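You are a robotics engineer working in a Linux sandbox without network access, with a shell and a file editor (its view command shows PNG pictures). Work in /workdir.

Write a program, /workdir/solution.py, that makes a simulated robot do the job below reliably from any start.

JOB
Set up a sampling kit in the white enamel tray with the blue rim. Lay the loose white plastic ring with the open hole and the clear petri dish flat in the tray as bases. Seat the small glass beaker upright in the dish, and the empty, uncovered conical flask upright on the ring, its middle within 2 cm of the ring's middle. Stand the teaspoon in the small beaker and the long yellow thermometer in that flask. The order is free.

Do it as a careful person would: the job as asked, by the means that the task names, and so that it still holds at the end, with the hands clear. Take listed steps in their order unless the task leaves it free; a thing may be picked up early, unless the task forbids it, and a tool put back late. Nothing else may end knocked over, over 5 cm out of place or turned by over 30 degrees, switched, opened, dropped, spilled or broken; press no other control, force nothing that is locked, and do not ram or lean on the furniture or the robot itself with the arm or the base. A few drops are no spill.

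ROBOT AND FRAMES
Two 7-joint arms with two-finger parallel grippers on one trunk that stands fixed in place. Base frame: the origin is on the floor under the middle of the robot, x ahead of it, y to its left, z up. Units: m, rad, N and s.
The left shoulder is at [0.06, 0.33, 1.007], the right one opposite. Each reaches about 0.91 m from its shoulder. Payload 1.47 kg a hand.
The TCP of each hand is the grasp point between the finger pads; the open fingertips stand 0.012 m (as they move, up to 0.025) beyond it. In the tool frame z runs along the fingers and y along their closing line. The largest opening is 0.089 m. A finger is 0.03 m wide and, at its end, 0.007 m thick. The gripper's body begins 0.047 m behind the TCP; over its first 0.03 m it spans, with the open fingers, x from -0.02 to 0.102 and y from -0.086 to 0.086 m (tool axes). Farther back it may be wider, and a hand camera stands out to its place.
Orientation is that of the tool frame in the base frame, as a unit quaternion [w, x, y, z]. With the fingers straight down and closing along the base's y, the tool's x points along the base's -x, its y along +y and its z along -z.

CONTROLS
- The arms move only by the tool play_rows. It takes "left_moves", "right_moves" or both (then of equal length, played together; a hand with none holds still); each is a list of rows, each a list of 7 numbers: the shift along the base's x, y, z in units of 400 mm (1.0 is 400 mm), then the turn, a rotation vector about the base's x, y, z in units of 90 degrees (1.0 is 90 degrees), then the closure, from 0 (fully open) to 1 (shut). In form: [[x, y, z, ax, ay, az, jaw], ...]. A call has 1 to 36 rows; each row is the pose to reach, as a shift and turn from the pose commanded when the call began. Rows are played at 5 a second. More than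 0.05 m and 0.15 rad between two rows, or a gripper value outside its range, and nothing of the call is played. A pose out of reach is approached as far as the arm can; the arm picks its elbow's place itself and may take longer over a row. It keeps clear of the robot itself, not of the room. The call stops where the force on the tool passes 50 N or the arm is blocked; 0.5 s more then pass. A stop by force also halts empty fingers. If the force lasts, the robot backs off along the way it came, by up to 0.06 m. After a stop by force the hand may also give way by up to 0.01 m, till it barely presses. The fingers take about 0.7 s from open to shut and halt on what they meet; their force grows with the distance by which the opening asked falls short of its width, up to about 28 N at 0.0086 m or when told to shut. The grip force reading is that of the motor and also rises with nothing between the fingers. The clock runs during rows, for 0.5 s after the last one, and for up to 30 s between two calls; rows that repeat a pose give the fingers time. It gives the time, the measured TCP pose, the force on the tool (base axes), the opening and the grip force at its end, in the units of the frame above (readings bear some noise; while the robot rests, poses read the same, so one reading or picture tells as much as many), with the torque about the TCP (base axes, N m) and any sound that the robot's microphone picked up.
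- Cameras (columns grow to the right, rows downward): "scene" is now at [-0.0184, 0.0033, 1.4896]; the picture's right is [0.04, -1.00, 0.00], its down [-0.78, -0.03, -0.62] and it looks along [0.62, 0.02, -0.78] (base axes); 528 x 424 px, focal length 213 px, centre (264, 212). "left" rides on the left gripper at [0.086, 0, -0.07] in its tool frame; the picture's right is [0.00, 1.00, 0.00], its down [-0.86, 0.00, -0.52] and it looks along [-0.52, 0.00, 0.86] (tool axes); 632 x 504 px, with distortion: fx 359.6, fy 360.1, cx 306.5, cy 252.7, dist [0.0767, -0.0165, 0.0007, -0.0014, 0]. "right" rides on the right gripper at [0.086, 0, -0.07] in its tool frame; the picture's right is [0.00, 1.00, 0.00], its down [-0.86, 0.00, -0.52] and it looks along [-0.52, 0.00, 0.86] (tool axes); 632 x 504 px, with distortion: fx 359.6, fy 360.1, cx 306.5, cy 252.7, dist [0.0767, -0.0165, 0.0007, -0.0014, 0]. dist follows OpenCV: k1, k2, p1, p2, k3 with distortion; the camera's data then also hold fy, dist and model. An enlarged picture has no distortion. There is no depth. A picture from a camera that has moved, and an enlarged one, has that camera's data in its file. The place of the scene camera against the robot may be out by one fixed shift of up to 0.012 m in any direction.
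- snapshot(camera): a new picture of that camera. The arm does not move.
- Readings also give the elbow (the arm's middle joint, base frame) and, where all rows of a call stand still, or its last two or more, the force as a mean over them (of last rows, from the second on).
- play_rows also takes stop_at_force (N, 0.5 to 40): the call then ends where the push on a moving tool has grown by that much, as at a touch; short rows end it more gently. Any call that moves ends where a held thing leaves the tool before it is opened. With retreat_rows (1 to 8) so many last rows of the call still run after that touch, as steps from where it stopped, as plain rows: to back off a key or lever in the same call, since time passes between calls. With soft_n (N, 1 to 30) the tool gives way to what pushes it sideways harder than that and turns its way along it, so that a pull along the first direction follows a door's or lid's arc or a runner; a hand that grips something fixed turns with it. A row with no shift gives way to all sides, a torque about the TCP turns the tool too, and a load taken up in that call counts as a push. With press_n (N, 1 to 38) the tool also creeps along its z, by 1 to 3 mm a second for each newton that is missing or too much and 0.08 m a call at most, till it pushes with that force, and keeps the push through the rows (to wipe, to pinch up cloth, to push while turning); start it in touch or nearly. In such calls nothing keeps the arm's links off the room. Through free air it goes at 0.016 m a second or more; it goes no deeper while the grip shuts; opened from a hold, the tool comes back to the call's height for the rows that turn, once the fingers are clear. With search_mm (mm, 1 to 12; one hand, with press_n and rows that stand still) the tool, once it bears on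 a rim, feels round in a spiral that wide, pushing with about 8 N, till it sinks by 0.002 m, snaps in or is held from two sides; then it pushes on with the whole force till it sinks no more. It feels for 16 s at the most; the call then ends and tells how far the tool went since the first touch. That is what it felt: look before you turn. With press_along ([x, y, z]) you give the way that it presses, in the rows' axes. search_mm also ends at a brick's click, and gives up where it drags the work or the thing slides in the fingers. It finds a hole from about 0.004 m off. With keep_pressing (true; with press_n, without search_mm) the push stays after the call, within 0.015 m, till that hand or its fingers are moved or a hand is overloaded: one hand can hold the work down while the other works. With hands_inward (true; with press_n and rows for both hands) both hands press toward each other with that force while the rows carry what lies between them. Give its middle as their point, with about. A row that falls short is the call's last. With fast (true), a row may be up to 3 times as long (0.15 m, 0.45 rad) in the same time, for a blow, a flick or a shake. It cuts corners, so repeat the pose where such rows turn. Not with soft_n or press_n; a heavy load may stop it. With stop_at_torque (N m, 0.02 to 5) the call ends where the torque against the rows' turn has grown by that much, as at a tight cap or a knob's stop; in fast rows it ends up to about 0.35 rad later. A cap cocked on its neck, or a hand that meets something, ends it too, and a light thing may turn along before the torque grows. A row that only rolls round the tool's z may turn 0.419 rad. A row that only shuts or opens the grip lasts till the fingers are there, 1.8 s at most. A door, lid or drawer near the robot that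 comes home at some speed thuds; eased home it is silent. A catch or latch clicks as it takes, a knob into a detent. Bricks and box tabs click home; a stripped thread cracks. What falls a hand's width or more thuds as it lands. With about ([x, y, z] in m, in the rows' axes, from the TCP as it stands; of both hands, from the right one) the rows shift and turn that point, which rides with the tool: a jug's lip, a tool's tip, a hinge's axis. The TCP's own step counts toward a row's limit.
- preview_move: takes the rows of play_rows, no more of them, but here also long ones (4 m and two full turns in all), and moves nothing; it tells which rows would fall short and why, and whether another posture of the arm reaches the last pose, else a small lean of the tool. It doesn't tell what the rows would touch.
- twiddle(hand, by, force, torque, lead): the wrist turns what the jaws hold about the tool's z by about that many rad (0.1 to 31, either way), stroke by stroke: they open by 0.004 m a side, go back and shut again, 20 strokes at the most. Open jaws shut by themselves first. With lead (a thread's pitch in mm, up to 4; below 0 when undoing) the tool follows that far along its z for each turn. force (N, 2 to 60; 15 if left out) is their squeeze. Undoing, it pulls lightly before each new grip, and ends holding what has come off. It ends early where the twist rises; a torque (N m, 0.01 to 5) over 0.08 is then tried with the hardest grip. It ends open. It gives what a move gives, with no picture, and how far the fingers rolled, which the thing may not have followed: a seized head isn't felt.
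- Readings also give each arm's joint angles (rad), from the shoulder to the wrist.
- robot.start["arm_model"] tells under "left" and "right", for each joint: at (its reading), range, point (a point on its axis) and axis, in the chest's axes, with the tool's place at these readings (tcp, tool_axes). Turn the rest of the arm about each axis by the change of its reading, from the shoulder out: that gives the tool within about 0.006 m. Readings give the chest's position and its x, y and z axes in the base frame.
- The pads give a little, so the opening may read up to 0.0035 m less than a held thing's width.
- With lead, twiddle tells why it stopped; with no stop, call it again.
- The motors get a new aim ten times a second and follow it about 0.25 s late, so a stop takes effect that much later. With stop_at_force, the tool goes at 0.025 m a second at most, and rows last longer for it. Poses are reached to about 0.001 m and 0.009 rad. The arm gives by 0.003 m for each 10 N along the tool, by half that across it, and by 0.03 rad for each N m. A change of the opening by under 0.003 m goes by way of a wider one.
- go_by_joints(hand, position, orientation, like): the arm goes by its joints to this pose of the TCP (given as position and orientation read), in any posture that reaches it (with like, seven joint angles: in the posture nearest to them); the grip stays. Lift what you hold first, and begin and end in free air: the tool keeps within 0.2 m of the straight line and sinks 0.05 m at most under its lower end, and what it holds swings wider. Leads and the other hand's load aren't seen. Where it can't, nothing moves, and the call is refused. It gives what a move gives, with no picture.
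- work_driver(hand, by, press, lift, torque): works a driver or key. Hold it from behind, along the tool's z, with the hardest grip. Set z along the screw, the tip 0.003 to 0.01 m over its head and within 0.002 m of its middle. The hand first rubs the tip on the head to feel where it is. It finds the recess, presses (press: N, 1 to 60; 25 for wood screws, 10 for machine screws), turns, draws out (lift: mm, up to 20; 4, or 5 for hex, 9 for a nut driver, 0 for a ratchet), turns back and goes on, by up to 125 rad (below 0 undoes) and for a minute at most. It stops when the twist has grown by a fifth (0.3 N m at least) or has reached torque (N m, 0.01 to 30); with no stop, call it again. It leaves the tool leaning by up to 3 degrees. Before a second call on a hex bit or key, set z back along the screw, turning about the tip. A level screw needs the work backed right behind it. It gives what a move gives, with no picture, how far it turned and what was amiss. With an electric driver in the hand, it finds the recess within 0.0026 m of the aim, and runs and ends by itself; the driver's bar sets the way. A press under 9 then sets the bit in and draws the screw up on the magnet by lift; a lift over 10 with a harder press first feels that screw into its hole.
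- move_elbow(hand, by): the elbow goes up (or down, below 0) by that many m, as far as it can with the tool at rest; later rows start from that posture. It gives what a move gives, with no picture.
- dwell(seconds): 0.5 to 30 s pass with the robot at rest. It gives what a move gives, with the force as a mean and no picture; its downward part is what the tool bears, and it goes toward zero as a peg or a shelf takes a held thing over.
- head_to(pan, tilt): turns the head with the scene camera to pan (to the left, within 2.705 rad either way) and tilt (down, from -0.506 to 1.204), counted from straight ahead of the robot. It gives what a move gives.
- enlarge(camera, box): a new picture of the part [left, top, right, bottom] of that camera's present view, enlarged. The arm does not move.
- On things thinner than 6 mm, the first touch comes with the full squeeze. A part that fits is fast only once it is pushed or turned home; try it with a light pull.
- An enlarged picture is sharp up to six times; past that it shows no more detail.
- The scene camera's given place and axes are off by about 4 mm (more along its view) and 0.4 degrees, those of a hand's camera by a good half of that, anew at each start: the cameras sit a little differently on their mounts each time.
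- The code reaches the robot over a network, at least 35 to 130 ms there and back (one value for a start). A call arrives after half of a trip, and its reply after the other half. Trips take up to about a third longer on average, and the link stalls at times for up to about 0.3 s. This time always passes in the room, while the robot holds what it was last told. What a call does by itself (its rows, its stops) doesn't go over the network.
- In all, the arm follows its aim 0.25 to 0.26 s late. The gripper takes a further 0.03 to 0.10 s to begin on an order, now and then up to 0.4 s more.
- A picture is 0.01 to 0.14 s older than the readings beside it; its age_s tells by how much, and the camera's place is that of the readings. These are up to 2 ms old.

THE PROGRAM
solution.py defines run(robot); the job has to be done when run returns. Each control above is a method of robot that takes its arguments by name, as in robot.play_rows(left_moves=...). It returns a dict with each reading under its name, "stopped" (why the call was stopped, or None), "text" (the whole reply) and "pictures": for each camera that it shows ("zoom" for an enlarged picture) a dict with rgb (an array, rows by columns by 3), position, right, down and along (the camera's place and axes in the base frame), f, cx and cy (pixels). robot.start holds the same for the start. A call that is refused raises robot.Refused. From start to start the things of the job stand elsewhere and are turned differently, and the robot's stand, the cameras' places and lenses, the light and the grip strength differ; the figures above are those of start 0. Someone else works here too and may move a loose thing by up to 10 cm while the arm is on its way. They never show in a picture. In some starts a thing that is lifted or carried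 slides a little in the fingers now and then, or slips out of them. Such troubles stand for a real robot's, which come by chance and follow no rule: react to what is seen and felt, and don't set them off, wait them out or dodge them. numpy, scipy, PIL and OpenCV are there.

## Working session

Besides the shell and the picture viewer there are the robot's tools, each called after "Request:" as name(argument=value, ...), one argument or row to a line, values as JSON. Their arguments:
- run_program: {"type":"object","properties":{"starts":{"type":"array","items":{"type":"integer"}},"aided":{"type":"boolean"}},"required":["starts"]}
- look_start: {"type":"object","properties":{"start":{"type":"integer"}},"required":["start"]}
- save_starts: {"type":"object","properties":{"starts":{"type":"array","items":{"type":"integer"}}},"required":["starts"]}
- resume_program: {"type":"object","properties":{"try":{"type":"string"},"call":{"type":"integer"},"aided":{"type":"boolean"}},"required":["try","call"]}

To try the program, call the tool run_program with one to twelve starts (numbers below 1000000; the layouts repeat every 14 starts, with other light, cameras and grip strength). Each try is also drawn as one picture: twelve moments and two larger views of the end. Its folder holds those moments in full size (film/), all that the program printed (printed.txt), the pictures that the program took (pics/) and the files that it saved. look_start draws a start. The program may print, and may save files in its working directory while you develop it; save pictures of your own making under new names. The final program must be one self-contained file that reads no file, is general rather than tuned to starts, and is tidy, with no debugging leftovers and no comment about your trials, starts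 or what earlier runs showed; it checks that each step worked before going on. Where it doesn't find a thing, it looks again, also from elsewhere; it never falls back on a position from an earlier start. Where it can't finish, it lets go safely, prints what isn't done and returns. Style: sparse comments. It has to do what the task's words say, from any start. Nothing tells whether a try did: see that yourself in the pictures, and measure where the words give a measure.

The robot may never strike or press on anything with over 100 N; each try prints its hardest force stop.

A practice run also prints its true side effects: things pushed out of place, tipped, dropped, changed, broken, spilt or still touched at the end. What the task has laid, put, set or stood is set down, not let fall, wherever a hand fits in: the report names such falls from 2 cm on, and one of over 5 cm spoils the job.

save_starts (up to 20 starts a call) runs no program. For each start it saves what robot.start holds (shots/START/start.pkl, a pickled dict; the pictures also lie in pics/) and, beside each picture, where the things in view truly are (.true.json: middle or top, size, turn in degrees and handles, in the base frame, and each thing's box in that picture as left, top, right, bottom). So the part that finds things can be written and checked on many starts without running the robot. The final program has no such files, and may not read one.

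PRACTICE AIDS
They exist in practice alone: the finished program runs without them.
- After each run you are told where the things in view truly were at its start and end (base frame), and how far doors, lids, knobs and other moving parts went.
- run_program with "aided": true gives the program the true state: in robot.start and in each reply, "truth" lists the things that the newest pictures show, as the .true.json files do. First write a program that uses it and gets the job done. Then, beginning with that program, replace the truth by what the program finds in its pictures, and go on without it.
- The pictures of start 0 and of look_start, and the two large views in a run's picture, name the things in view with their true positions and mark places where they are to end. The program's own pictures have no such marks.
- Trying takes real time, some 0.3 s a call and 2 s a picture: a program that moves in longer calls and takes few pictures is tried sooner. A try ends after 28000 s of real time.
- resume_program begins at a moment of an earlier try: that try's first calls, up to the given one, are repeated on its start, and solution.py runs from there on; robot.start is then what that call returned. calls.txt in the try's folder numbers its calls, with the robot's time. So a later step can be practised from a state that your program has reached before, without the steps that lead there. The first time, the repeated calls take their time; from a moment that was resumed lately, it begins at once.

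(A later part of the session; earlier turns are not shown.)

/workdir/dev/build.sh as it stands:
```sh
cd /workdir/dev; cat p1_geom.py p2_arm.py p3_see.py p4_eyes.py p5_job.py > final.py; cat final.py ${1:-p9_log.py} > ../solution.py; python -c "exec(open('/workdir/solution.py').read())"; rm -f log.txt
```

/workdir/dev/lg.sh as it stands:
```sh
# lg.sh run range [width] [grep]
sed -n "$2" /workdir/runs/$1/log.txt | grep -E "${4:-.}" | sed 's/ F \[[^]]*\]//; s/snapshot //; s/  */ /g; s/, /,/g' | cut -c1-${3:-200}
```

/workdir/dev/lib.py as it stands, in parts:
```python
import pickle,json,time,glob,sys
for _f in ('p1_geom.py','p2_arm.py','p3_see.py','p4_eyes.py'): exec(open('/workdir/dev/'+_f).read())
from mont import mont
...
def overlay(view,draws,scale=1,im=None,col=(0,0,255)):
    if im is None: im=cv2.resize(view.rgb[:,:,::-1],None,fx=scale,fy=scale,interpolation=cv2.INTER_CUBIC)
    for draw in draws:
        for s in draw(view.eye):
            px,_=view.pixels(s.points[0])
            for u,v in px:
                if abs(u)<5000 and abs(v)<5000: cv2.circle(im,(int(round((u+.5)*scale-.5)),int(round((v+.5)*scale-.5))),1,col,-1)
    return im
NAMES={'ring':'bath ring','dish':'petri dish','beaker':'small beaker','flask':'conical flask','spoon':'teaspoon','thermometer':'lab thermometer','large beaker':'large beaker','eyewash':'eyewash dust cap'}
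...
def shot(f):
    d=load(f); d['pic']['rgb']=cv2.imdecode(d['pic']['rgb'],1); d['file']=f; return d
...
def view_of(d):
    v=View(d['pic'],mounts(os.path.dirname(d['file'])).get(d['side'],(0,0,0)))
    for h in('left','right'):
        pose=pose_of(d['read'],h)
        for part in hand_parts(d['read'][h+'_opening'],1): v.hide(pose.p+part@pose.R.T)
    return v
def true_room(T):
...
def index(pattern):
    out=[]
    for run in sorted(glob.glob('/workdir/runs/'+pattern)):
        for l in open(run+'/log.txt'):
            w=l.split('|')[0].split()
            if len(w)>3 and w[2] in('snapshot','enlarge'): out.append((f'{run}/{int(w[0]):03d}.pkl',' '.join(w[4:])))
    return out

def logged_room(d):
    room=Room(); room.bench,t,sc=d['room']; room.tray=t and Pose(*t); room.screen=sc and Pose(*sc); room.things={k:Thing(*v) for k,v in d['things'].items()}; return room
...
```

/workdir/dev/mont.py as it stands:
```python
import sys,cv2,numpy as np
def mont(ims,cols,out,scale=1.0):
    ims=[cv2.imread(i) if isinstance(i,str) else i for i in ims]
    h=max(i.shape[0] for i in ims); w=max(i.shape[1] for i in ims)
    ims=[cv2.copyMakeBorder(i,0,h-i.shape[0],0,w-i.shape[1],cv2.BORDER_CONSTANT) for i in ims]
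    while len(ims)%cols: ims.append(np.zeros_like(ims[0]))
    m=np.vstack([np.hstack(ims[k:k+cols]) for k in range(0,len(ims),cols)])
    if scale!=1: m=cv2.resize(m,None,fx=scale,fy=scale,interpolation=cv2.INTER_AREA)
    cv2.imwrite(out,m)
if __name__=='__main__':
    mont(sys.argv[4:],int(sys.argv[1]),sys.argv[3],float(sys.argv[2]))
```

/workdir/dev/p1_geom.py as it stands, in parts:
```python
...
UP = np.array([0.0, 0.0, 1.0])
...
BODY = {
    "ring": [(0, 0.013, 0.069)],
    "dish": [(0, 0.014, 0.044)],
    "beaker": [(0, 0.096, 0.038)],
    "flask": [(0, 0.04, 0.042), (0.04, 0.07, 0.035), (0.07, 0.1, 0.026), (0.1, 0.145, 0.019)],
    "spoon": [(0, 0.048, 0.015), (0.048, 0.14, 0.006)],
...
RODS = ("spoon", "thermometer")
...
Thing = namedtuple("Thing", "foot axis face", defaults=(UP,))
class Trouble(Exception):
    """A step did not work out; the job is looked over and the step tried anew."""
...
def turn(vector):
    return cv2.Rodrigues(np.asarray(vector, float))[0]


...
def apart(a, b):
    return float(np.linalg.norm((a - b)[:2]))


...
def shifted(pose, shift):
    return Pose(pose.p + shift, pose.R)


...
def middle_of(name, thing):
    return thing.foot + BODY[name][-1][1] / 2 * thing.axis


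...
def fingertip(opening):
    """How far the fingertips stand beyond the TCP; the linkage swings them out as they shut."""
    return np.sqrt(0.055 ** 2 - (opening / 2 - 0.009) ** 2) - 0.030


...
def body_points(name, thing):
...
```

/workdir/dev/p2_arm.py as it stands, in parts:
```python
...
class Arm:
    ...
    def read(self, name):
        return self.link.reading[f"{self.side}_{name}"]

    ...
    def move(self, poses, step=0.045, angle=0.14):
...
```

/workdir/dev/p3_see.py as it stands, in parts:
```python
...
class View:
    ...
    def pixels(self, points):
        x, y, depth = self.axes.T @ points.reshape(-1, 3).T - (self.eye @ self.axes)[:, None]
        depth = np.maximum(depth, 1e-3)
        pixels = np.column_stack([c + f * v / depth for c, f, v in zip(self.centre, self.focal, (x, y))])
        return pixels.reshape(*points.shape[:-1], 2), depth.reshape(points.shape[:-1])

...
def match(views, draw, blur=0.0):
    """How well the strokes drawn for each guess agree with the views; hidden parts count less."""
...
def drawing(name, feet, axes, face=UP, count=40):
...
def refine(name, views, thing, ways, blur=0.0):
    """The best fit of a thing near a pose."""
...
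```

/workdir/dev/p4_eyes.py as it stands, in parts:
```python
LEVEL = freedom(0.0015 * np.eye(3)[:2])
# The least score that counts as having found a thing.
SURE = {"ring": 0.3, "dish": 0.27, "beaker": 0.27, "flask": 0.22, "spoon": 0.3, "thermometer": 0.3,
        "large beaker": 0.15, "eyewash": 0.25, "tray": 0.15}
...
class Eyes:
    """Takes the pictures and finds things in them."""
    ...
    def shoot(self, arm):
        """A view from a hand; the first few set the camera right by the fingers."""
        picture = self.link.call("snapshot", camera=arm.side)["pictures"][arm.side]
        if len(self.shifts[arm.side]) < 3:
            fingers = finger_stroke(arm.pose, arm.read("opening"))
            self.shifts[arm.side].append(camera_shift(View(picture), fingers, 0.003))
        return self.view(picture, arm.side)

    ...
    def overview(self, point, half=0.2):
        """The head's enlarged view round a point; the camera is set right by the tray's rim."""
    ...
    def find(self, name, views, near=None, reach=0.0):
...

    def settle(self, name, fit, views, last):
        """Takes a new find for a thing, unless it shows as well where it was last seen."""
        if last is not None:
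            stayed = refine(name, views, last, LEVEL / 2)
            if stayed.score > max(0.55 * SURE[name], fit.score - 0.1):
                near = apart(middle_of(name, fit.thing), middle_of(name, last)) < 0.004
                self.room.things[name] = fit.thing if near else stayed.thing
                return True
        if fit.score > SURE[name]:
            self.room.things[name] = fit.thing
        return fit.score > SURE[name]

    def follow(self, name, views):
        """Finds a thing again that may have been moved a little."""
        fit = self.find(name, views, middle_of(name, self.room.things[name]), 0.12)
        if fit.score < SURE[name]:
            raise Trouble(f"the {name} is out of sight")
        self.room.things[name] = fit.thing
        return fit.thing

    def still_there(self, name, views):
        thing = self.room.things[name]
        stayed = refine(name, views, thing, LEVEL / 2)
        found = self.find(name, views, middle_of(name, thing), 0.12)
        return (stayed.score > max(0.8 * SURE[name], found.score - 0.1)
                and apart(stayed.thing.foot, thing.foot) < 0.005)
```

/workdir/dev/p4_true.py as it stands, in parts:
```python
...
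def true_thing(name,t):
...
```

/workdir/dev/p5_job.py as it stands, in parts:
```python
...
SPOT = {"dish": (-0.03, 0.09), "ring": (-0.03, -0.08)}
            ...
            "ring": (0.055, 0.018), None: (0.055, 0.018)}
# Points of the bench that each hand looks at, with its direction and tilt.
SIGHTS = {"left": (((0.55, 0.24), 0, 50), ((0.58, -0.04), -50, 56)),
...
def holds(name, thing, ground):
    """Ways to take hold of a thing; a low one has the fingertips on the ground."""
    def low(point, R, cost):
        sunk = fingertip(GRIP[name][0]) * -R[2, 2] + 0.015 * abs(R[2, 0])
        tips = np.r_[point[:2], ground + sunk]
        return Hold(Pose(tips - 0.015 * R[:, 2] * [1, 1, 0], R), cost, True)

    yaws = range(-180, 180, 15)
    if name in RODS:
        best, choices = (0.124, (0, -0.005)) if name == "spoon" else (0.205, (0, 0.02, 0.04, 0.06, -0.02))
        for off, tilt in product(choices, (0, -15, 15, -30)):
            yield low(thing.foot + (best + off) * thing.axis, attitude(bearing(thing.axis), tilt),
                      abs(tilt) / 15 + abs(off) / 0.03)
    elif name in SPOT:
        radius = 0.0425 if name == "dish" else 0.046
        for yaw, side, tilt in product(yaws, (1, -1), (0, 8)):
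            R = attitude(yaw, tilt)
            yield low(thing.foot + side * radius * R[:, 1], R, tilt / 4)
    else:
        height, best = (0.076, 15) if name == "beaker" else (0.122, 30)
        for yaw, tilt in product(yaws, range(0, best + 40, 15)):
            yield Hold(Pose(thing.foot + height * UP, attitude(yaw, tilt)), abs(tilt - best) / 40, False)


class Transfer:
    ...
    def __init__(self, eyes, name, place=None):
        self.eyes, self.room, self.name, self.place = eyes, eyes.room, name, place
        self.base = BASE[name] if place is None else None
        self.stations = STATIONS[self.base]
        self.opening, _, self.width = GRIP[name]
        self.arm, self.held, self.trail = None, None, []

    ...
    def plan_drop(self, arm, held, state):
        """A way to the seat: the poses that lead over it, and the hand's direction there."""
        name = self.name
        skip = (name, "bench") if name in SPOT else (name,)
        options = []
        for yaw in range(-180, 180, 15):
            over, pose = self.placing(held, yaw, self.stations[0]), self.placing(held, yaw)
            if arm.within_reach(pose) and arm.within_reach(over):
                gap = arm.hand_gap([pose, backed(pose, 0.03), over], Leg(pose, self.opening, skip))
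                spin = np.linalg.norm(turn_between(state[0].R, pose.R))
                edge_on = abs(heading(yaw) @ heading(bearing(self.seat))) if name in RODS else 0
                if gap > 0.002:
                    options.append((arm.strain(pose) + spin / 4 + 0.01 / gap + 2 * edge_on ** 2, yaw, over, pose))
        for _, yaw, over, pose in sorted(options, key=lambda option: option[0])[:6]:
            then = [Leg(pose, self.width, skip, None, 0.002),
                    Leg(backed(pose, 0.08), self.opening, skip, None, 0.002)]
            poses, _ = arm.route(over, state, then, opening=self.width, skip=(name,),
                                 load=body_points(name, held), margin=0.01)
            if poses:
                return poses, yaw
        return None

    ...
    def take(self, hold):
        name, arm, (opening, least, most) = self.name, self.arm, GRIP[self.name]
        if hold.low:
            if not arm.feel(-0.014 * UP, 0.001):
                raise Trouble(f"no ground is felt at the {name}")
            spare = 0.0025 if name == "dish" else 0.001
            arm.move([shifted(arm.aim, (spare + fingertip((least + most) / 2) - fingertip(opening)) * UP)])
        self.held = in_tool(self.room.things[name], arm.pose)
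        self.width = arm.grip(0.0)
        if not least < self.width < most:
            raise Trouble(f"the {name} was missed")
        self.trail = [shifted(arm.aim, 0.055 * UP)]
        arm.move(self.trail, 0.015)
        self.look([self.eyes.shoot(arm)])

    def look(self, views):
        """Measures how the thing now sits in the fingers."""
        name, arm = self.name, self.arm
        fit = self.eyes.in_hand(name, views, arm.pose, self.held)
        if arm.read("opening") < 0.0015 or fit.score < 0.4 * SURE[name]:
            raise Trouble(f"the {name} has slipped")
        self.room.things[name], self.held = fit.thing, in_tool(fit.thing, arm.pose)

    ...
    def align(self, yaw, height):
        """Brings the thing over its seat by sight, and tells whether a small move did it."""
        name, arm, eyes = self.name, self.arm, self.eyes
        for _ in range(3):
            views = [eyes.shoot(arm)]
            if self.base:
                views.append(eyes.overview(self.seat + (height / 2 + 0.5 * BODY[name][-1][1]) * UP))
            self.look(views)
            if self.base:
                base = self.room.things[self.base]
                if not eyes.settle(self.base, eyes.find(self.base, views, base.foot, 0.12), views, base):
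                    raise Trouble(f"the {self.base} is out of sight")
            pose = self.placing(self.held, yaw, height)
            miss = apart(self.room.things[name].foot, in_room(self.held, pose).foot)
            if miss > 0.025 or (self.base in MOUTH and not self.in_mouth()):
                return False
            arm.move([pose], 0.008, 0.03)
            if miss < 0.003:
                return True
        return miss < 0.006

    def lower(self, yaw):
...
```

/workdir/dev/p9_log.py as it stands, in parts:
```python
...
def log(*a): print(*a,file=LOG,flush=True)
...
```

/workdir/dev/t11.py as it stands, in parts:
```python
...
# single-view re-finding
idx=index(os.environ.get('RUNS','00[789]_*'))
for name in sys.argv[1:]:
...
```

```bash
cd /workdir/dev; python - <<'E'
s=open('p4_eyes.py').read()
old=s[s.index('    def follow('):s.index('    def still_there(')]
new='''    def follow(self, name, views):
        """Finds a thing again that may have been moved a little."""
        last = self.room.things[name]
        if not self.settle(name, self.find(name, views, middle_of(name, last), 0.12), views, last):
            raise Trouble(f"the {name} is out of sight")
        return self.room.things[name]

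'''
s=s.replace(old,new)
old=s[s.index('    def settle('):s.index('    def follow(')]
new='''    def settle(self, name, fit, views, last):
        """Takes a new find for a thing, unless it shows about as well where it was last seen."""
        sure = fit.score > SURE[name]
        if last is not None and not (sure and apart(middle_of(name, fit.thing), middle_of(name, last)) < 0.02):
            stayed = refine(name, views, last, LEVEL / 2)
            if stayed.score > max(0.6 * SURE[name], fit.score - 0.1):
                fit, sure = stayed, True
        if sure:
            self.room.things[name] = fit.thing
        return sure

'''
s=s.replace(old,new)
open('p4_eyes.py','w').write(s)

s=open('p5_job.py').read()
s=s.replace('(0.124, (0, -0.005)) if name == "spoon"','(0.115, (0, 0.005, 0.01)) if name == "spoon"')
s=s.replace('''            spare = 0.0025 if name == "dish" else 0.001
            arm.move([shifted(arm.aim, (spare + fingertip((least + most) / 2) - fingertip(opening)) * UP)])
''','''            if name in SPOT:
                spare = 0.002 + fingertip((least + most) / 2) - fingertip(opening)
                arm.move([shifted(arm.aim, spare * UP)])
''')
s=s.replace('''        arm.move(self.trail, 0.015)
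        self.look([self.eyes.shoot(arm)])
''','''        arm.move(self.trail, 0.015)
''')
s=s.replace('''            self.look(views)
            if self.base:
                base = self.room.things[self.base]
                if not eyes.settle(self.base, eyes.find(self.base, views, base.foot, 0.12), views, base):
                    raise Trouble(f"the {self.base} is out of sight")
''','''            self.look(views[1:] if name == "spoon" else views)
            if self.base:
                eyes.follow(self.base, views)
''')
s=s.replace('''            views = [eyes.shoot(arm)]
            if self.base:
                views.append(eyes.overview(self.seat + (height / 2 + 0.5 * BODY[name][-1][1]) * UP))
''','''            views = [eyes.shoot(arm), eyes.overview(self.seat + (height + BODY[name][-1][1]) / 2 * UP)]
''')
s=s.replace('''        views = [eyes.shoot(arm)]
        if self.base:
            views.append(eyes.overview(middle_of(name, self.room.things[name])))
        eyes.follow(name, views)
''','''        eyes.follow(name, [eyes.shoot(arm), eyes.overview(middle_of(name, self.room.things[name]))])
''')
s=s.replace('''        skip = (name, "bench") if name in SPOT else (name,)
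        options = []
''','''        skip = (name, "bench") if name in SPOT else (name,)
        load = np.vstack([body_points(name, held) @ turn([0, slip, 0]) for slip in (-0.15, 0, 0.15)])
        options = []
''').replace('''opening=self.width, skip=(name,),
                                 load=body_points(name, held), margin=0.01)''','''opening=self.width, skip=(name,), load=load, margin=0.006)''')
s=s.replace('''            if miss < 0.003:
                return True
        return miss < 0.006
''','''            if miss < SLACK[self.base]:
                return True
        return miss < 2 * SLACK[self.base]
''').replace("miss > 0.025 or","miss > 0.03 or")
s=s.replace('''# Points of the bench''','''# How far off its seat a thing may be let down.
SLACK = {"beaker": 0.008, "flask": 0.004, "dish": 0.0025, "ring": 0.004, None: 0.008}
# Points of the bench''')
s=s.replace("self.arm, self.held, self.trail = None, None, []","self.arm, self.held, self.trail = None, None, []")
open('p5_job.py','w').write(s)
E
cat > t20.py <<'E'
exec(open('lib.py').read())
idx=index(os.environ.get('RUNS','00[789]_*'))
for name in sys.argv[1:]:
    rows=[]; last=None
    for f,t in idx:
        if t==f'ready {name}': last=true_thing(name,shot(f)['truth'][NAMES[name]])
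        if t!=f'at {name}': continue
        d=shot(f); v=view_of(d); room=true_room(d['truth']); eyes=Eyes(None,room,[]); moved=apart(room.things[name].foot,last.foot)
        room.things[name]=last
        rows.append((moved,eyes.still_there(name,[v]),refine(name,[v],last,LEVEL/2).score,eyes.find(name,[v],middle_of(name,last),0.12).score,f[14:-4]))
    ok=[r for r in rows if r[0]<0.004]
    print(name,len(ok),'stayed min %.2f'%min(r[2] for r in ok),'worst gap %.2f'%max(r[3]-r[2] for r in ok),'refused',[r[4] for r in ok if not r[1]],'moved',['%.3f %s %.2f %.2f'%r[:4] for r in rows if r[0]>=0.004],flush=True)
E
export OMP_NUM_THREADS=1; (python t20.py spoon dish ring & python t20.py beaker flask thermometer; wait)
```

```text
beaker 18 stayed min 0.37 worst gap 0.00 refused [] moved []
flask 10 stayed min 0.34 worst gap 0.00 refused [] moved []
thermometer 8 stayed min 0.53 worst gap 0.00 refused [] moved []
spoon 24 stayed min 0.33 worst gap 0.13 refused ['008_start10/060', '008_start2/060', '009_start0/110', '009_start0/177', '009_start0/215'] moved ['0.054 False -0.09 0.42', '0.120 False -0.11 0.59', '0.054 False -0.17 0.38', '0.087 False -0.08 0.51', '0.099 False -0.11 0.54']
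dish 18 stayed min 0.64 worst gap 0.00 refused [] moved ['0.091 False -0.03 0.39', '0.073 False 0.00 0.71']
ring 10 stayed min 0.52 worst gap 0.00 refused [] moved []
```

```bash
cd /workdir/dev; python - <<'E'
s=open('p4_eyes.py').read()
s=s[:s.index('    def still_there(')]+'''    def still_there(self, name, views):
        return refine(name, views, self.room.things[name], LEVEL / 2).score > 0.8 * SURE[name]
'''
s=s.replace('"thermometer": 0.3,','"thermometer": 0.32,')
open('p4_eyes.py','w').write(s)
E
sh build.sh
```

```text
(no output)
```

Request:
run_program(
  starts=[0,2,3],
  aided=true,
)

```text
start 0: the program ran to its end; ended at 502 s after 182 calls; force stops 0; side effects: none; picture: runs/010_start0/film.png
truly, at the start (base frame, m): bath ring middle [0.44, -0.015, 0.856], turned -180.0 degrees; enamel tray top [0.501, 0.26, 0.853], turned -180.0 degrees; petri dish middle [0.575, -0.007, 0.857], turned -166.0 degrees; small beaker middle [0.444, -0.201, 0.898], turned 83.0 degrees; conical flask middle [0.688, -0.168, 0.922], turned -115.0 degrees; teaspoon middle [0.448, 0.14, 0.861], turned -180.0 degrees; lab thermometer middle [0.59, 0.265, 0.859], turned -90.0 degrees
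truly, at the end (base frame, m): bath ring middle [0.471, 0.18, 0.86], turned 179.0 degrees; enamel tray top [0.501, 0.26, 0.853], turned -180.0 degrees; petri dish middle [0.47, 0.351, 0.861], turned -151.0 degrees; small beaker middle [0.474, 0.353, 0.906], turned 85.0 degrees; conical flask middle [0.688, -0.169, 0.922], turned -115.0 degrees; teaspoon middle [0.475, 0.343, 0.923], turned 116.0 degrees; lab thermometer middle [0.59, 0.265, 0.859], turned -90.0 degrees; paper cover middle [0.405, -0.604, 1.013], turned -177.0 degrees; paper cover middle [0.524, -0.525, 1.009], turned -157.0 degrees; paper cover middle [0.521, -0.655, 1.009], turned -155.0 degrees; large wort flask middle [0.405, -0.604, 0.938], turned -177.0 degrees; large water flask middle [0.524, -0.525, 0.938], turned -157.0 degrees; paper cover middle [0.627, -0.525, 0.98], turned -177.0 degrees; paper cover middle [0.522, -0.77, 1.01], turned -177.0 degrees; large water flask middle [0.521, -0.655, 0.938], turned -155.0 degrees; small water flask middle [0.627, -0.525, 0.921], turned -177.0 degrees
truly, parts that move: eyewash dust cap turns from 0 (shut) to 110 (open) degrees: -0 at the start, -0 to -0 on the way, -0 at the end; eyewash lever turns from 0 (shut) to 16 (open) degrees: 0 at the start, 0 to 0 on the way, 0 at the end; tools drawer slides from 0 (shut) to 360 (open) mm: 0 at the start, 0 to 0 on the way, 0 at the end; first bench drawer slides from 0 (shut) to 360 (open) mm: 68 at the start, 68 to 68 on the way, 68 at the end; right tap knob turns from 0 (shut) to 120 (open) degrees: 0 at the start, 0 to 0 on the way, 0 at the end
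Looking again: the ring is out of sight
Looking again: no arm can bring the spoon to its place
Looking again: no arm can bring the spoon to its place
Looking again: no arm can bring the spoon to its place
Looking again: no arm can bring the spoon to its place
Looking again: no arm can bring the spoon to its place
Not done: spoon, flask, thermometer
calls 182 cpu 237

start 2: the program ran to its end; ended at 866 s after 344 calls; force stops 0; side effects: none; picture: runs/010_start2/film.png
truly, at the start (base frame, m): bath ring middle [0.44, -0.071, 0.856], turned 180.0 degrees; enamel tray top [0.501, 0.204, 0.853], turned 180.0 degrees; petri dish middle [0.583, -0.062, 0.857], turned -82.0 degrees; small beaker middle [0.535, -0.244, 0.898], turned 97.0 degrees; conical flask middle [0.653, -0.221, 0.922], turned 107.0 degrees; teaspoon middle [0.448, 0.084, 0.861], turned 180.0 degrees; lab thermometer middle [0.59, 0.209, 0.859], turned -90.0 degrees
truly, at the end (base frame, m): bath ring middle [0.471, 0.125, 0.86], turned -168.0 degrees; enamel tray top [0.501, 0.204, 0.853], turned 180.0 degrees; petri dish middle [0.47, 0.295, 0.861], turned -81.0 degrees; small beaker middle [0.471, 0.295, 0.906], turned 97.0 degrees; conical flask middle [0.654, -0.219, 0.922], turned 108.0 degrees; teaspoon middle [0.48, 0.277, 0.928], turned 112.0 degrees; lab thermometer middle [0.59, 0.209, 0.859], turned -90.0 degrees; paper cover middle [0.404, -0.604, 1.013], turned -177.0 degrees; paper cover middle [0.524, -0.525, 1.009], turned -157.0 degrees; paper cover middle [0.521, -0.655, 1.009], turned -156.0 degrees; large wort flask middle [0.404, -0.604, 0.938], turned -177.0 degrees; large water flask middle [0.524, -0.525, 0.938], turned -157.0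 degrees; paper cover middle [0.627, -0.525, 0.98], turned -177.0 degrees; paper cover middle [0.522, -0.77, 1.01], turned -177.0 degrees; large water flask middle [0.521, -0.655, 0.938], turned -156.0 degrees; small water flask middle [0.627, -0.525, 0.921], turned -177.0 degrees
truly, parts that move: eyewash dust cap turns from 0 (shut) to 110 (open) degrees: -0 at the start, -0 to -0 on the way, -0 at the end; eyewash lever turns from 0 (shut) to 16 (open) degrees: 0 at the start, 0 to 0 on the way, 0 at the end; tools drawer slides from 0 (shut) to 360 (open) mm: 0 at the start, 0 to 0 on the way, 0 at the end; first bench drawer slides from 0 (shut) to 360 (open) mm: 68 at the start, 68 to 68 on the way, 68 at the end; right tap knob turns from 0 (shut) to 120 (open) degrees: 0 at the start, 0 to 0 on the way, 0 at the end; soap pump slides from 0 (shut) to 13 (open) mm: -0 at the start, -0 to -0 on the way, -0 at the end
Looking again: the flask does not go onto its seat
Looking again: the flask does not go onto its seat
Looking again: the flask does not go onto its seat
Looking again: no arm can bring the spoon to its place
Looking again: no arm can bring the spoon to its place
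Looking again: no arm can bring the spoon to its place
Not done: spoon, flask, thermometer
calls 344 cpu 342

start 3: the program ran to its end; ended at 359 s after 128 calls; force stops 0; side effects: none; picture: runs/010_start3/film.png
truly, at the start (base frame, m): bath ring middle [0.56, -0.168, 0.856], turned 85.0 degrees; enamel tray top [0.551, 0.3, 0.853], turned 180.0 degrees; petri dish middle [0.642, 0.025, 0.857], turned -67.0 degrees; small beaker middle [0.417, -0.256, 0.898], turned -104.0 degrees; conical flask middle [0.745, -0.205, 0.922], turned 108.0 degrees; teaspoon middle [0.498, 0.18, 0.861], turned 180.0 degrees; lab thermometer middle [0.64, 0.305, 0.859], turned -90.0 degrees; enamel tray middle [0.551, 0.3, 0.868], turned 180.0 degrees
truly, at the end (base frame, m): bath ring middle [0.56, -0.168, 0.856], turned 85.0 degrees; enamel tray top [0.551, 0.3, 0.853], turned 180.0 degrees; petri dish middle [0.593, 0.17, 0.863], turned -84.0 degrees; small beaker middle [0.591, 0.167, 0.908], turned -74.0 degrees; conical flask middle [0.745, -0.205, 0.922], turned 108.0 degrees; teaspoon middle [0.498, 0.18, 0.861], turned 180.0 degrees; lab thermometer middle [0.644, 0.311, 0.86], turned -88.0 degrees; paper cover middle [0.454, -0.604, 1.013], turned -177.0 degrees; paper cover middle [0.574, -0.525, 1.009], turned -157.0 degrees; paper cover middle [0.571, -0.655, 1.009], turned -156.0 degrees; large wort flask middle [0.454, -0.604, 0.938], turned -177.0 degrees; large water flask middle [0.574, -0.525, 0.938], turned -157.0 degrees; paper cover middle [0.677, -0.525, 0.98], turned -177.0 degrees; paper cover middle [0.572, -0.77, 1.01], turned -177.0 degrees; large water flask middle [0.571, -0.655, 0.938], turned -156.0 degrees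; small water flask middle [0.677, -0.525, 0.921], turned -177.0 degrees
truly, parts that move: eyewash dust cap turns from 0 (shut) to 110 (open) degrees: -0 at the start, -0 to -0 on the way, -0 at the end; eyewash lever turns from 0 (shut) to 16 (open) degrees: 0 at the start, 0 to 0 on the way, 0 at the end; first bench drawer slides from 0 (shut) to 360 (open) mm: 68 at the start, 68 to 68 on the way, 68 at the end; right tap knob turns from 0 (shut) to 120 (open) degrees: 0 at the start, 0 to 0 on the way, 0 at the end
Looking again: a thing slipped out of the left hand
Looking again: no arm can bring the spoon to its place
Looking again: no arm can bring the spoon to its place
Looking again: no arm can bring the spoon to its place
Looking again: no arm can bring the spoon to its place
Looking again: no arm can bring the spoon to its place
Not done: spoon, ring, flask, thermometer
calls 128 cpu 223
```

```bash
cd /workdir/dev; echo S0; sh lg.sh 010_start0 '100,290p' 140 'in_hand|find (spoon|ring)|TROU|lower|settle (ring|spoon)|plan' | head -48; echo S2;  sh lg.sh 010_start2 '100,290p' 140 'in_hand (sp|fl)|find (spoon|ring)|TROU|lower|plan|STOP' | head -48; echo S3; sh lg.sh 010_start3 '15,140p' 200 'TROU|lower|plan|STOP|\[.dish|settle (dish|beak)' | head -30
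```

```text
S0
 in_hand spoon 0.38 [0.485 0.323 1.041] lean 16 err [4,0,-5] 0.7s
 in_hand spoon 0.31 [0.478 0.337 0.983] lean 9 err [4,1,-8] 0.6s
 in_hand spoon 0.36 [0.476 0.341 0.949] lean 12 err [5,1,-5] 0.5s
 lower spoon True yaw -75 above -0.0018 4.1s
 find spoon 0.38 [0.476 0.343 0.919] lean 33 err [1,0,-4] 1.7s
 settle spoon True stayed 0.13 err [1,0,-4] 0.0s
 plan ring left yaw -45 tilt 0 n 1 2.6s
 find ring 0.74 [ 0.441 -0.015 0.856] lean 0 err [1,0,0] 0.5s
 settle ring True stayed 0.74 err [1,0,0] 0.0s
 in_hand ring 0.46 [0.471 0.18 0.914] lean 1 err [1,0,0] 1.4s
 in_hand ring 0.49 [0.471 0.181 0.877] lean 1 err [0,0,-1] 1.7s
 lower ring True yaw -45 above 0.0009 3.3s
 find ring 0.68 [0.472 0.18 0.86 ] lean 0 err [1,0,0] 0.7s
 settle ring True stayed 0.67 err [1,0,0] 0.1s
 plan flask left yaw 15 tilt 60 n 1 1.2s
 in_hand flask 0.30 [0.471 0.178 0.993] lean 2 err [-1,-2,-1] 2.0s
 find ring 0.16 [0.401 0.276 0.86 ] lean 0 err [-70,96,0] 0.8s
 settle ring False stayed 0.16 err [1,0,0] 0.2s
TROUBLE the ring is out of sight
 find ring 0.70 [0.471 0.18 0.86 ] lean 0 err [0,0,0] 5.4s
 settle ring True stayed 0.70 err [0,0,0] 0.2s
 find spoon 0.30 [ 0.889 -0.096 0.856] lean 92 err [414,-439,-67] 4.8s
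 settle spoon True stayed 0.15 err [414,-439,-67] 0.2s
 plan spoon NONE 0.0s
TROUBLE no arm can bring the spoon to its place
 find ring 0.64 [0.472 0.181 0.86 ] lean 0 err [1,1,0] 3.8s
 settle ring True stayed 0.64 err [1,1,0] 0.1s
 find spoon 0.33 [ 0.888 -0.095 0.856] lean 92 err [413,-438,-67] 3.7s
 settle spoon True stayed 0.33 err [413,-438,-67] 0.1s
 plan spoon NONE 0.0s
TROUBLE no arm can bring the spoon to its place
 find ring 0.69 [0.472 0.18 0.86 ] lean 0 err [1,0,0] 4.1s
 settle ring True stayed 0.69 err [1,0,0] 0.1s
 find spoon 0.31 [ 0.891 -0.096 0.856] lean 92 err [416,-439,-67] 3.7s
 settle spoon True stayed 0.29 err [416,-439,-67] 0.1s
 plan spoon NONE 0.0s
TROUBLE no arm can bring the spoon to its place
 find ring 0.67 [0.472 0.181 0.86 ] lean 0 err [1,1,0] 5.0s
 settle ring True stayed 0.67 err [1,1,0] 0.2s
 find spoon 0.32 [ 0.89 -0.096 0.856] lean 92 err [415,-439,-67] 4.4s
 settle spoon True stayed 0.32 err [415,-439,-67] 0.1s
S2
66 162.0 l 15 sf [0.4928,0.0838,0.8789] open 0.0294 STOP row 10 (left hand): touch 
 in_hand spoon 0.48 [0.48 0.264 1.047] lean 14 err [0,-2,-1] 0.6s
 in_hand spoon 0.40 [0.475 0.274 0.997] lean 12 err [-2,-4,8] 0.6s
 in_hand spoon 0.42 [0.474 0.287 0.944] lean 11 err [-1,-3,5] 0.4s
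81 188.4 l 32 sf [0.4737,0.3011,0.9794] open 0.009 STOP row 13 (left hand): touch ['teaspoon [0.475,0.291,0.932] y113 t80 z0.862']
 lower spoon True yaw -75 above 0.0074 3.8s
 find spoon 0.42 [0.482 0.277 0.926] lean 24 err [2,0,-2] 2.1s
 plan ring left yaw -60 tilt 0 n 1 2.4s
 find ring 0.73 [ 0.441 -0.071 0.856] lean 0 err [1,0,0] 0.4s
91 215.1 l 14 sf [0.401,-0.0938,0.883] open 0.0639 STOP row 14 (left hand): touch ['ring [0.394,-0.108,0.856] y178 t0 z0.85']
 find ring 0.73 [ 0.395 -0.107 0.856] lean 0 err [1,1,0] 0.3s
 plan ring left yaw -60 tilt 0 n 1 2.5s
 find ring 0.70 [ 0.395 -0.107 0.856] lean 0 err [1,1,0] 0.3s
99 228.7 l 15 sf [0.355,-0.1307,0.8703] open 0.0639 STOP row 8 (left hand): touch 
111 249.1 l 33 sf [0.4379,0.0939,0.8814] open 0.0447 STOP row 21 (left hand): touch ['ring [0.471,0.125,0.861] y-169 t1 z0.853']
 lower ring True yaw -45 above 0.0009 3.9s
 find ring 0.69 [0.471 0.125 0.86 ] lean 0 err [0,0,0] 1.0s
 plan flask right yaw -15 tilt 30 n 1 2.2s
 in_hand flask 0.27 [0.476 0.126 0.98 ] lean 6 err [4,0,-14] 2.0s
 find ring 0.54 [0.471 0.126 0.86 ] lean 0 err [0,1,0] 0.9s
 in_hand flask 0.26 [0.472 0.127 0.99 ] lean 2 err [2,-1,-19] 2.2s
 find ring 0.57 [0.472 0.126 0.86 ] lean 0 err [1,1,0] 0.9s
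 in_hand flask 0.26 [0.472 0.127 0.957] lean 0 err [2,0,-19] 2.3s
 find ring 0.55 [0.471 0.127 0.86 ] lean 0 err [0,2,0] 0.8s
 lower flask False yaw 30 above -0.0144 9.7s
 in_hand flask 0.26 [0.466 0.124 0.997] lean 9 err [-2,-3,-15] 2.1s
 find ring 0.58 [0.471 0.126 0.86 ] lean 0 err [0,1,0] 0.9s
 in_hand flask 0.23 [0.475 0.128 0.996] lean 1 err [0,-3,-12] 2.0s
 find ring 0.61 [0.471 0.126 0.86 ] lean 0 err [0,1,0] 0.7s
 in_hand flask 0.24 [0.479 0.13 0.983] lean 1 err [7,0,-23] 1.9s
 find ring 0.62 [0.472 0.126 0.86 ] lean 0 err [1,1,0] 1.0s
 in_hand flask 0.27 [0.469 0.125 0.954] lean 1 err [4,0,-27] 2.1s
 find ring 0.61 [0.472 0.126 0.86 ] lean 0 err [1,1,0] 0.7s
 lower flask False yaw 30 above -0.0145 12.3s
 in_hand flask 0.26 [0.473 0.128 0.995] lean 0 err [6,1,-26] 1.8s
 find ring 0.62 [0.472 0.126 0.86 ] lean 0 err [1,1,0] 0.7s
 in_hand flask 0.25 [0.472 0.126 0.955] lean 1 err [6,1,-28] 1.9s
 find ring 0.61 [0.471 0.126 0.86 ] lean 0 err [0,1,0] 0.8s
 lower flask False yaw 30 above -0.0145 5.6s
 in_hand flask 0.24 [0.472 0.127 0.996] lean 0 err [6,1,-26] 1.7s
 find ring 0.62 [0.471 0.126 0.86 ] lean 0 err [0,1,0] 0.7s
 in_hand flask 0.25 [0.47 0.125 0.957] lean 2 err [5,0,-26] 1.7s
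 find ring 0.61 [0.471 0.126 0.86 ] lean 0 err [0,1,0] 0.6s
 lower flask False yaw 30 above -0.0149 5.1s
TROUBLE the flask does not go onto its seat
175 395.5 r 36 sf [0.6531,-0.2209,0.9715] open 0.0391 STOP row 30 (right hand): touch ['flask [0.654,-0.221,0.923] y107 t0 z0.85']
S3
 settle dish True stayed 0.00 err [1,1,0] 0.0s
 settle beaker True stayed 0.00 err [2,-1,0] 0.0s
 plan dish left yaw -30 tilt 0 n 1 1.9s
 settle dish True stayed 0.80 err [0,-1,0] 0.0s
18 73.5 l 15 sf [0.6213,-0.0123,0.8791] open 0.0254 STOP row 5 (left hand): touch 
20 75.7 l 3 [0.6207,-0.0132,0.8809] open 0.0063 ['dish [0.64,0.022,0.857] y-65 t0 z0.85']
21 77.3 l 5 [0.622,-0.0143,0.9369] open 0.0063 ['dish [0.641,0.021,0.913] y-65 t0 z0.906']
22 80.2 l 18 [0.5635,0.1772,0.9375] open 0.0 STOP row 11 (left hand): the held thing left the tool ['dish [0.594,0.171,0.863] y-84 t3 z0.853','thermometer [0.644,0.311,0.86] y-88 t0 z0.854']
TROUBLE a thing slipped out of the left hand
 settle dish True stayed -0.01 err [4,1,-2] 0.4s
 settle beaker True stayed 0.44 err [2,0,0] 0.1s
 plan beaker left yaw -75 tilt 15 n 1 1.4s
 settle beaker True stayed 0.73 err [2,0,0] 0.0s
 settle dish True stayed 0.24 err [-1,1,-2] 0.1s
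 settle dish True stayed 0.24 err [0,0,-2] 0.1s
 settle dish True stayed 0.26 err [-1,1,-2] 0.1s
 lower beaker False yaw -45 above 0.0535 5.7s
 settle dish True stayed 0.26 err [-1,1,-2] 0.2s
 settle dish True stayed 0.27 err [-1,2,-2] 0.1s
 settle dish True stayed 0.28 err [-2,1,-2] 0.1s
 settle dish True stayed 0.23 err [3,0,-2] 0.1s
 settle dish True stayed 0.25 err [2,0,-2] 0.1s
 settle dish True stayed 0.23 err [3,0,-2] 0.1s
77 190.2 l 33 sf [0.5976,0.1643,0.9296] open 0.0723 STOP row 19 (left hand): touch ['beaker [0.592,0.169,0.908] y-74 t3 z0.858','teaspoon [0.498,0.18,0.861] y180 t4 z0.853']
 lower beaker True yaw -45 above 0.0021 13.0s
```

```bash
cd /workdir/dev; python - <<'E'
import glob,re,numpy as np
for f in sorted(glob.glob('/workdir/runs/00[78]*/log.txt')):
    for l in open(f):
        m=re.match(r"held (\w+) expected centre \[(.*?)\] (.*)",l)
        if m:
            e=np.array(m[2].split(),float); t=eval(m[3]); d=(np.array(t['centre'])-e)*1000
            if np.linalg.norm(d)>4.5 or (m[1] not in('spoon','thermometer') and t['tilt']>3): print(f[14:-8],m[1],d.round(),t['tilt'])
E
cat > t21.py <<'E'
exec(open('lib.py').read())
ims=[]; name=sys.argv[1]
for f in sys.argv[2:]:
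    d=shot('/workdir/runs/'+f+'.pkl'); v=view_of(d); room=logged_room(d); T=d['truth']
    t=room.things[name] if name in RODS else Thing(np.array(T[NAMES[name]]['centre'])-BODY[name][-1][1]/2*UP,UP)
    dr=drawing(name,t.foot[None],t.axis[None],t.face)
    print(f,d['tag'],'%.2f'%match([v],dr)[0],[ '%.2f/%.2f'%((a*b).sum()/(b.sum()+1e-9),(b>0).mean()) for a,b in map(v.evidence,dr(v.eye))])
    c,dep=v.pixels(middle_of(name,t)); k=min(4,max(1.2,500/(0.22*v.focal[0]/dep)))
    im=overlay(v,[dr],k); im[cv2.resize(v.open,im.shape[1::-1],interpolation=0)==0,0]=150
    ims.append(cv2.getRectSubPix(im,(500,500),tuple(map(float,np.clip(c,0,v.open.shape[::-1])*k))))
mont(ims,5,'/workdir/pics/a.png',0.62)
E
grep -h "align flask" ../runs/010_start0/log.txt | cut -c1-40 | head -2;  grep -h "align flask" ../runs/010_start2/log.txt | cut -c1-40 | head -6; grep "survey 2" ../runs/010_start0/log.txt | cut -c1-34
```

```text
007_start0 spoon [ 7.  3. 52.] 99
007_start1 dish [ 3.  4. -0.] 1
008_start3 thermometer [  5. -10.  -0.] 95
119 267.4 snapshot left align flask 0.05
120 267.4 enlarge scene align flask 0.05
125 277.1 snapshot right align flask 0.0
126 277.1 enlarge scene align flask 0.05
128 281.9 snapshot right align flask 0.0
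129 281.9 enlarge scene align flask 0.05
132 288.9 snapshot right align flask 0.0
133 288.9 enlarge scene align flask 0.01
128 298.8 snapshot left survey 2 |
130 301.3 snapshot left survey 2 |
133 307.3 snapshot right survey 2 
135 309.9 snapshot right survey 2 
137 313.6 enlarge scene survey 2 |
```

```bash
cd /workdir/dev; python t21.py flask 010_start0/119 010_start0/120 010_start2/125 010_start2/126 010_start2/133; cp ../pics/a.png ../pics/b.png; python t21.py spoon 010_start0/{128,130,133,135,137}; python -c "
import cv2,numpy as np
cv2.imwrite('/workdir/pics/a.png',np.vstack([cv2.imread('/workdir/pics/b.png'),cv2.imread('/workdir/pics/a.png')]))"
```

```text
010_start0/119 align flask 0.055 0.37 ['0.50/0.57', '0.89/0.55', '-0.09/1.00', '0.70/0.40', '0.00/0.00', '0.96/1.00']
010_start0/120 align flask 0.055 0.03 ['-0.04/0.28', '0.38/0.28', '-0.02/0.65', '0.01/0.55', '0.15/0.12', '0.00/0.00']
010_start2/125 align flask 0.055 0.18 ['0.52/0.50', '0.78/0.42', '-0.13/1.00', '0.33/0.68', '0.45/0.19', '0.48/0.12']
010_start2/126 align flask 0.055 0.11 ['0.00/0.00', '0.00/0.00', '-0.10/1.00', '0.50/1.00', '0.16/0.56', '0.00/0.00']
010_start2/133 align flask 0.018 0.04 ['0.00/0.00', '0.00/0.00', '-0.12/1.00', '0.15/1.00', '0.20/0.69', '0.00/0.00']
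010_start0/128 survey 2 0.20 ['0.41/1.00', '-0.02/1.00', '0.21/1.00', '0.18/1.00']
010_start0/130 survey 2 0.00 ['0.00/0.00', '0.00/0.00', '0.00/0.00', '0.00/0.00']
010_start0/133 survey 2 0.00 ['0.00/0.00', '0.00/0.00', '0.00/0.00', '0.00/0.00']
010_start0/135 survey 2 -0.11 ['0.17/1.00', '-0.27/1.00', '-0.15/1.00', '-0.34/1.00']
010_start0/137 survey 2 0.21 ['0.45/1.00', '-0.25/1.00', '0.33/1.00', '-0.16/1.00']
```

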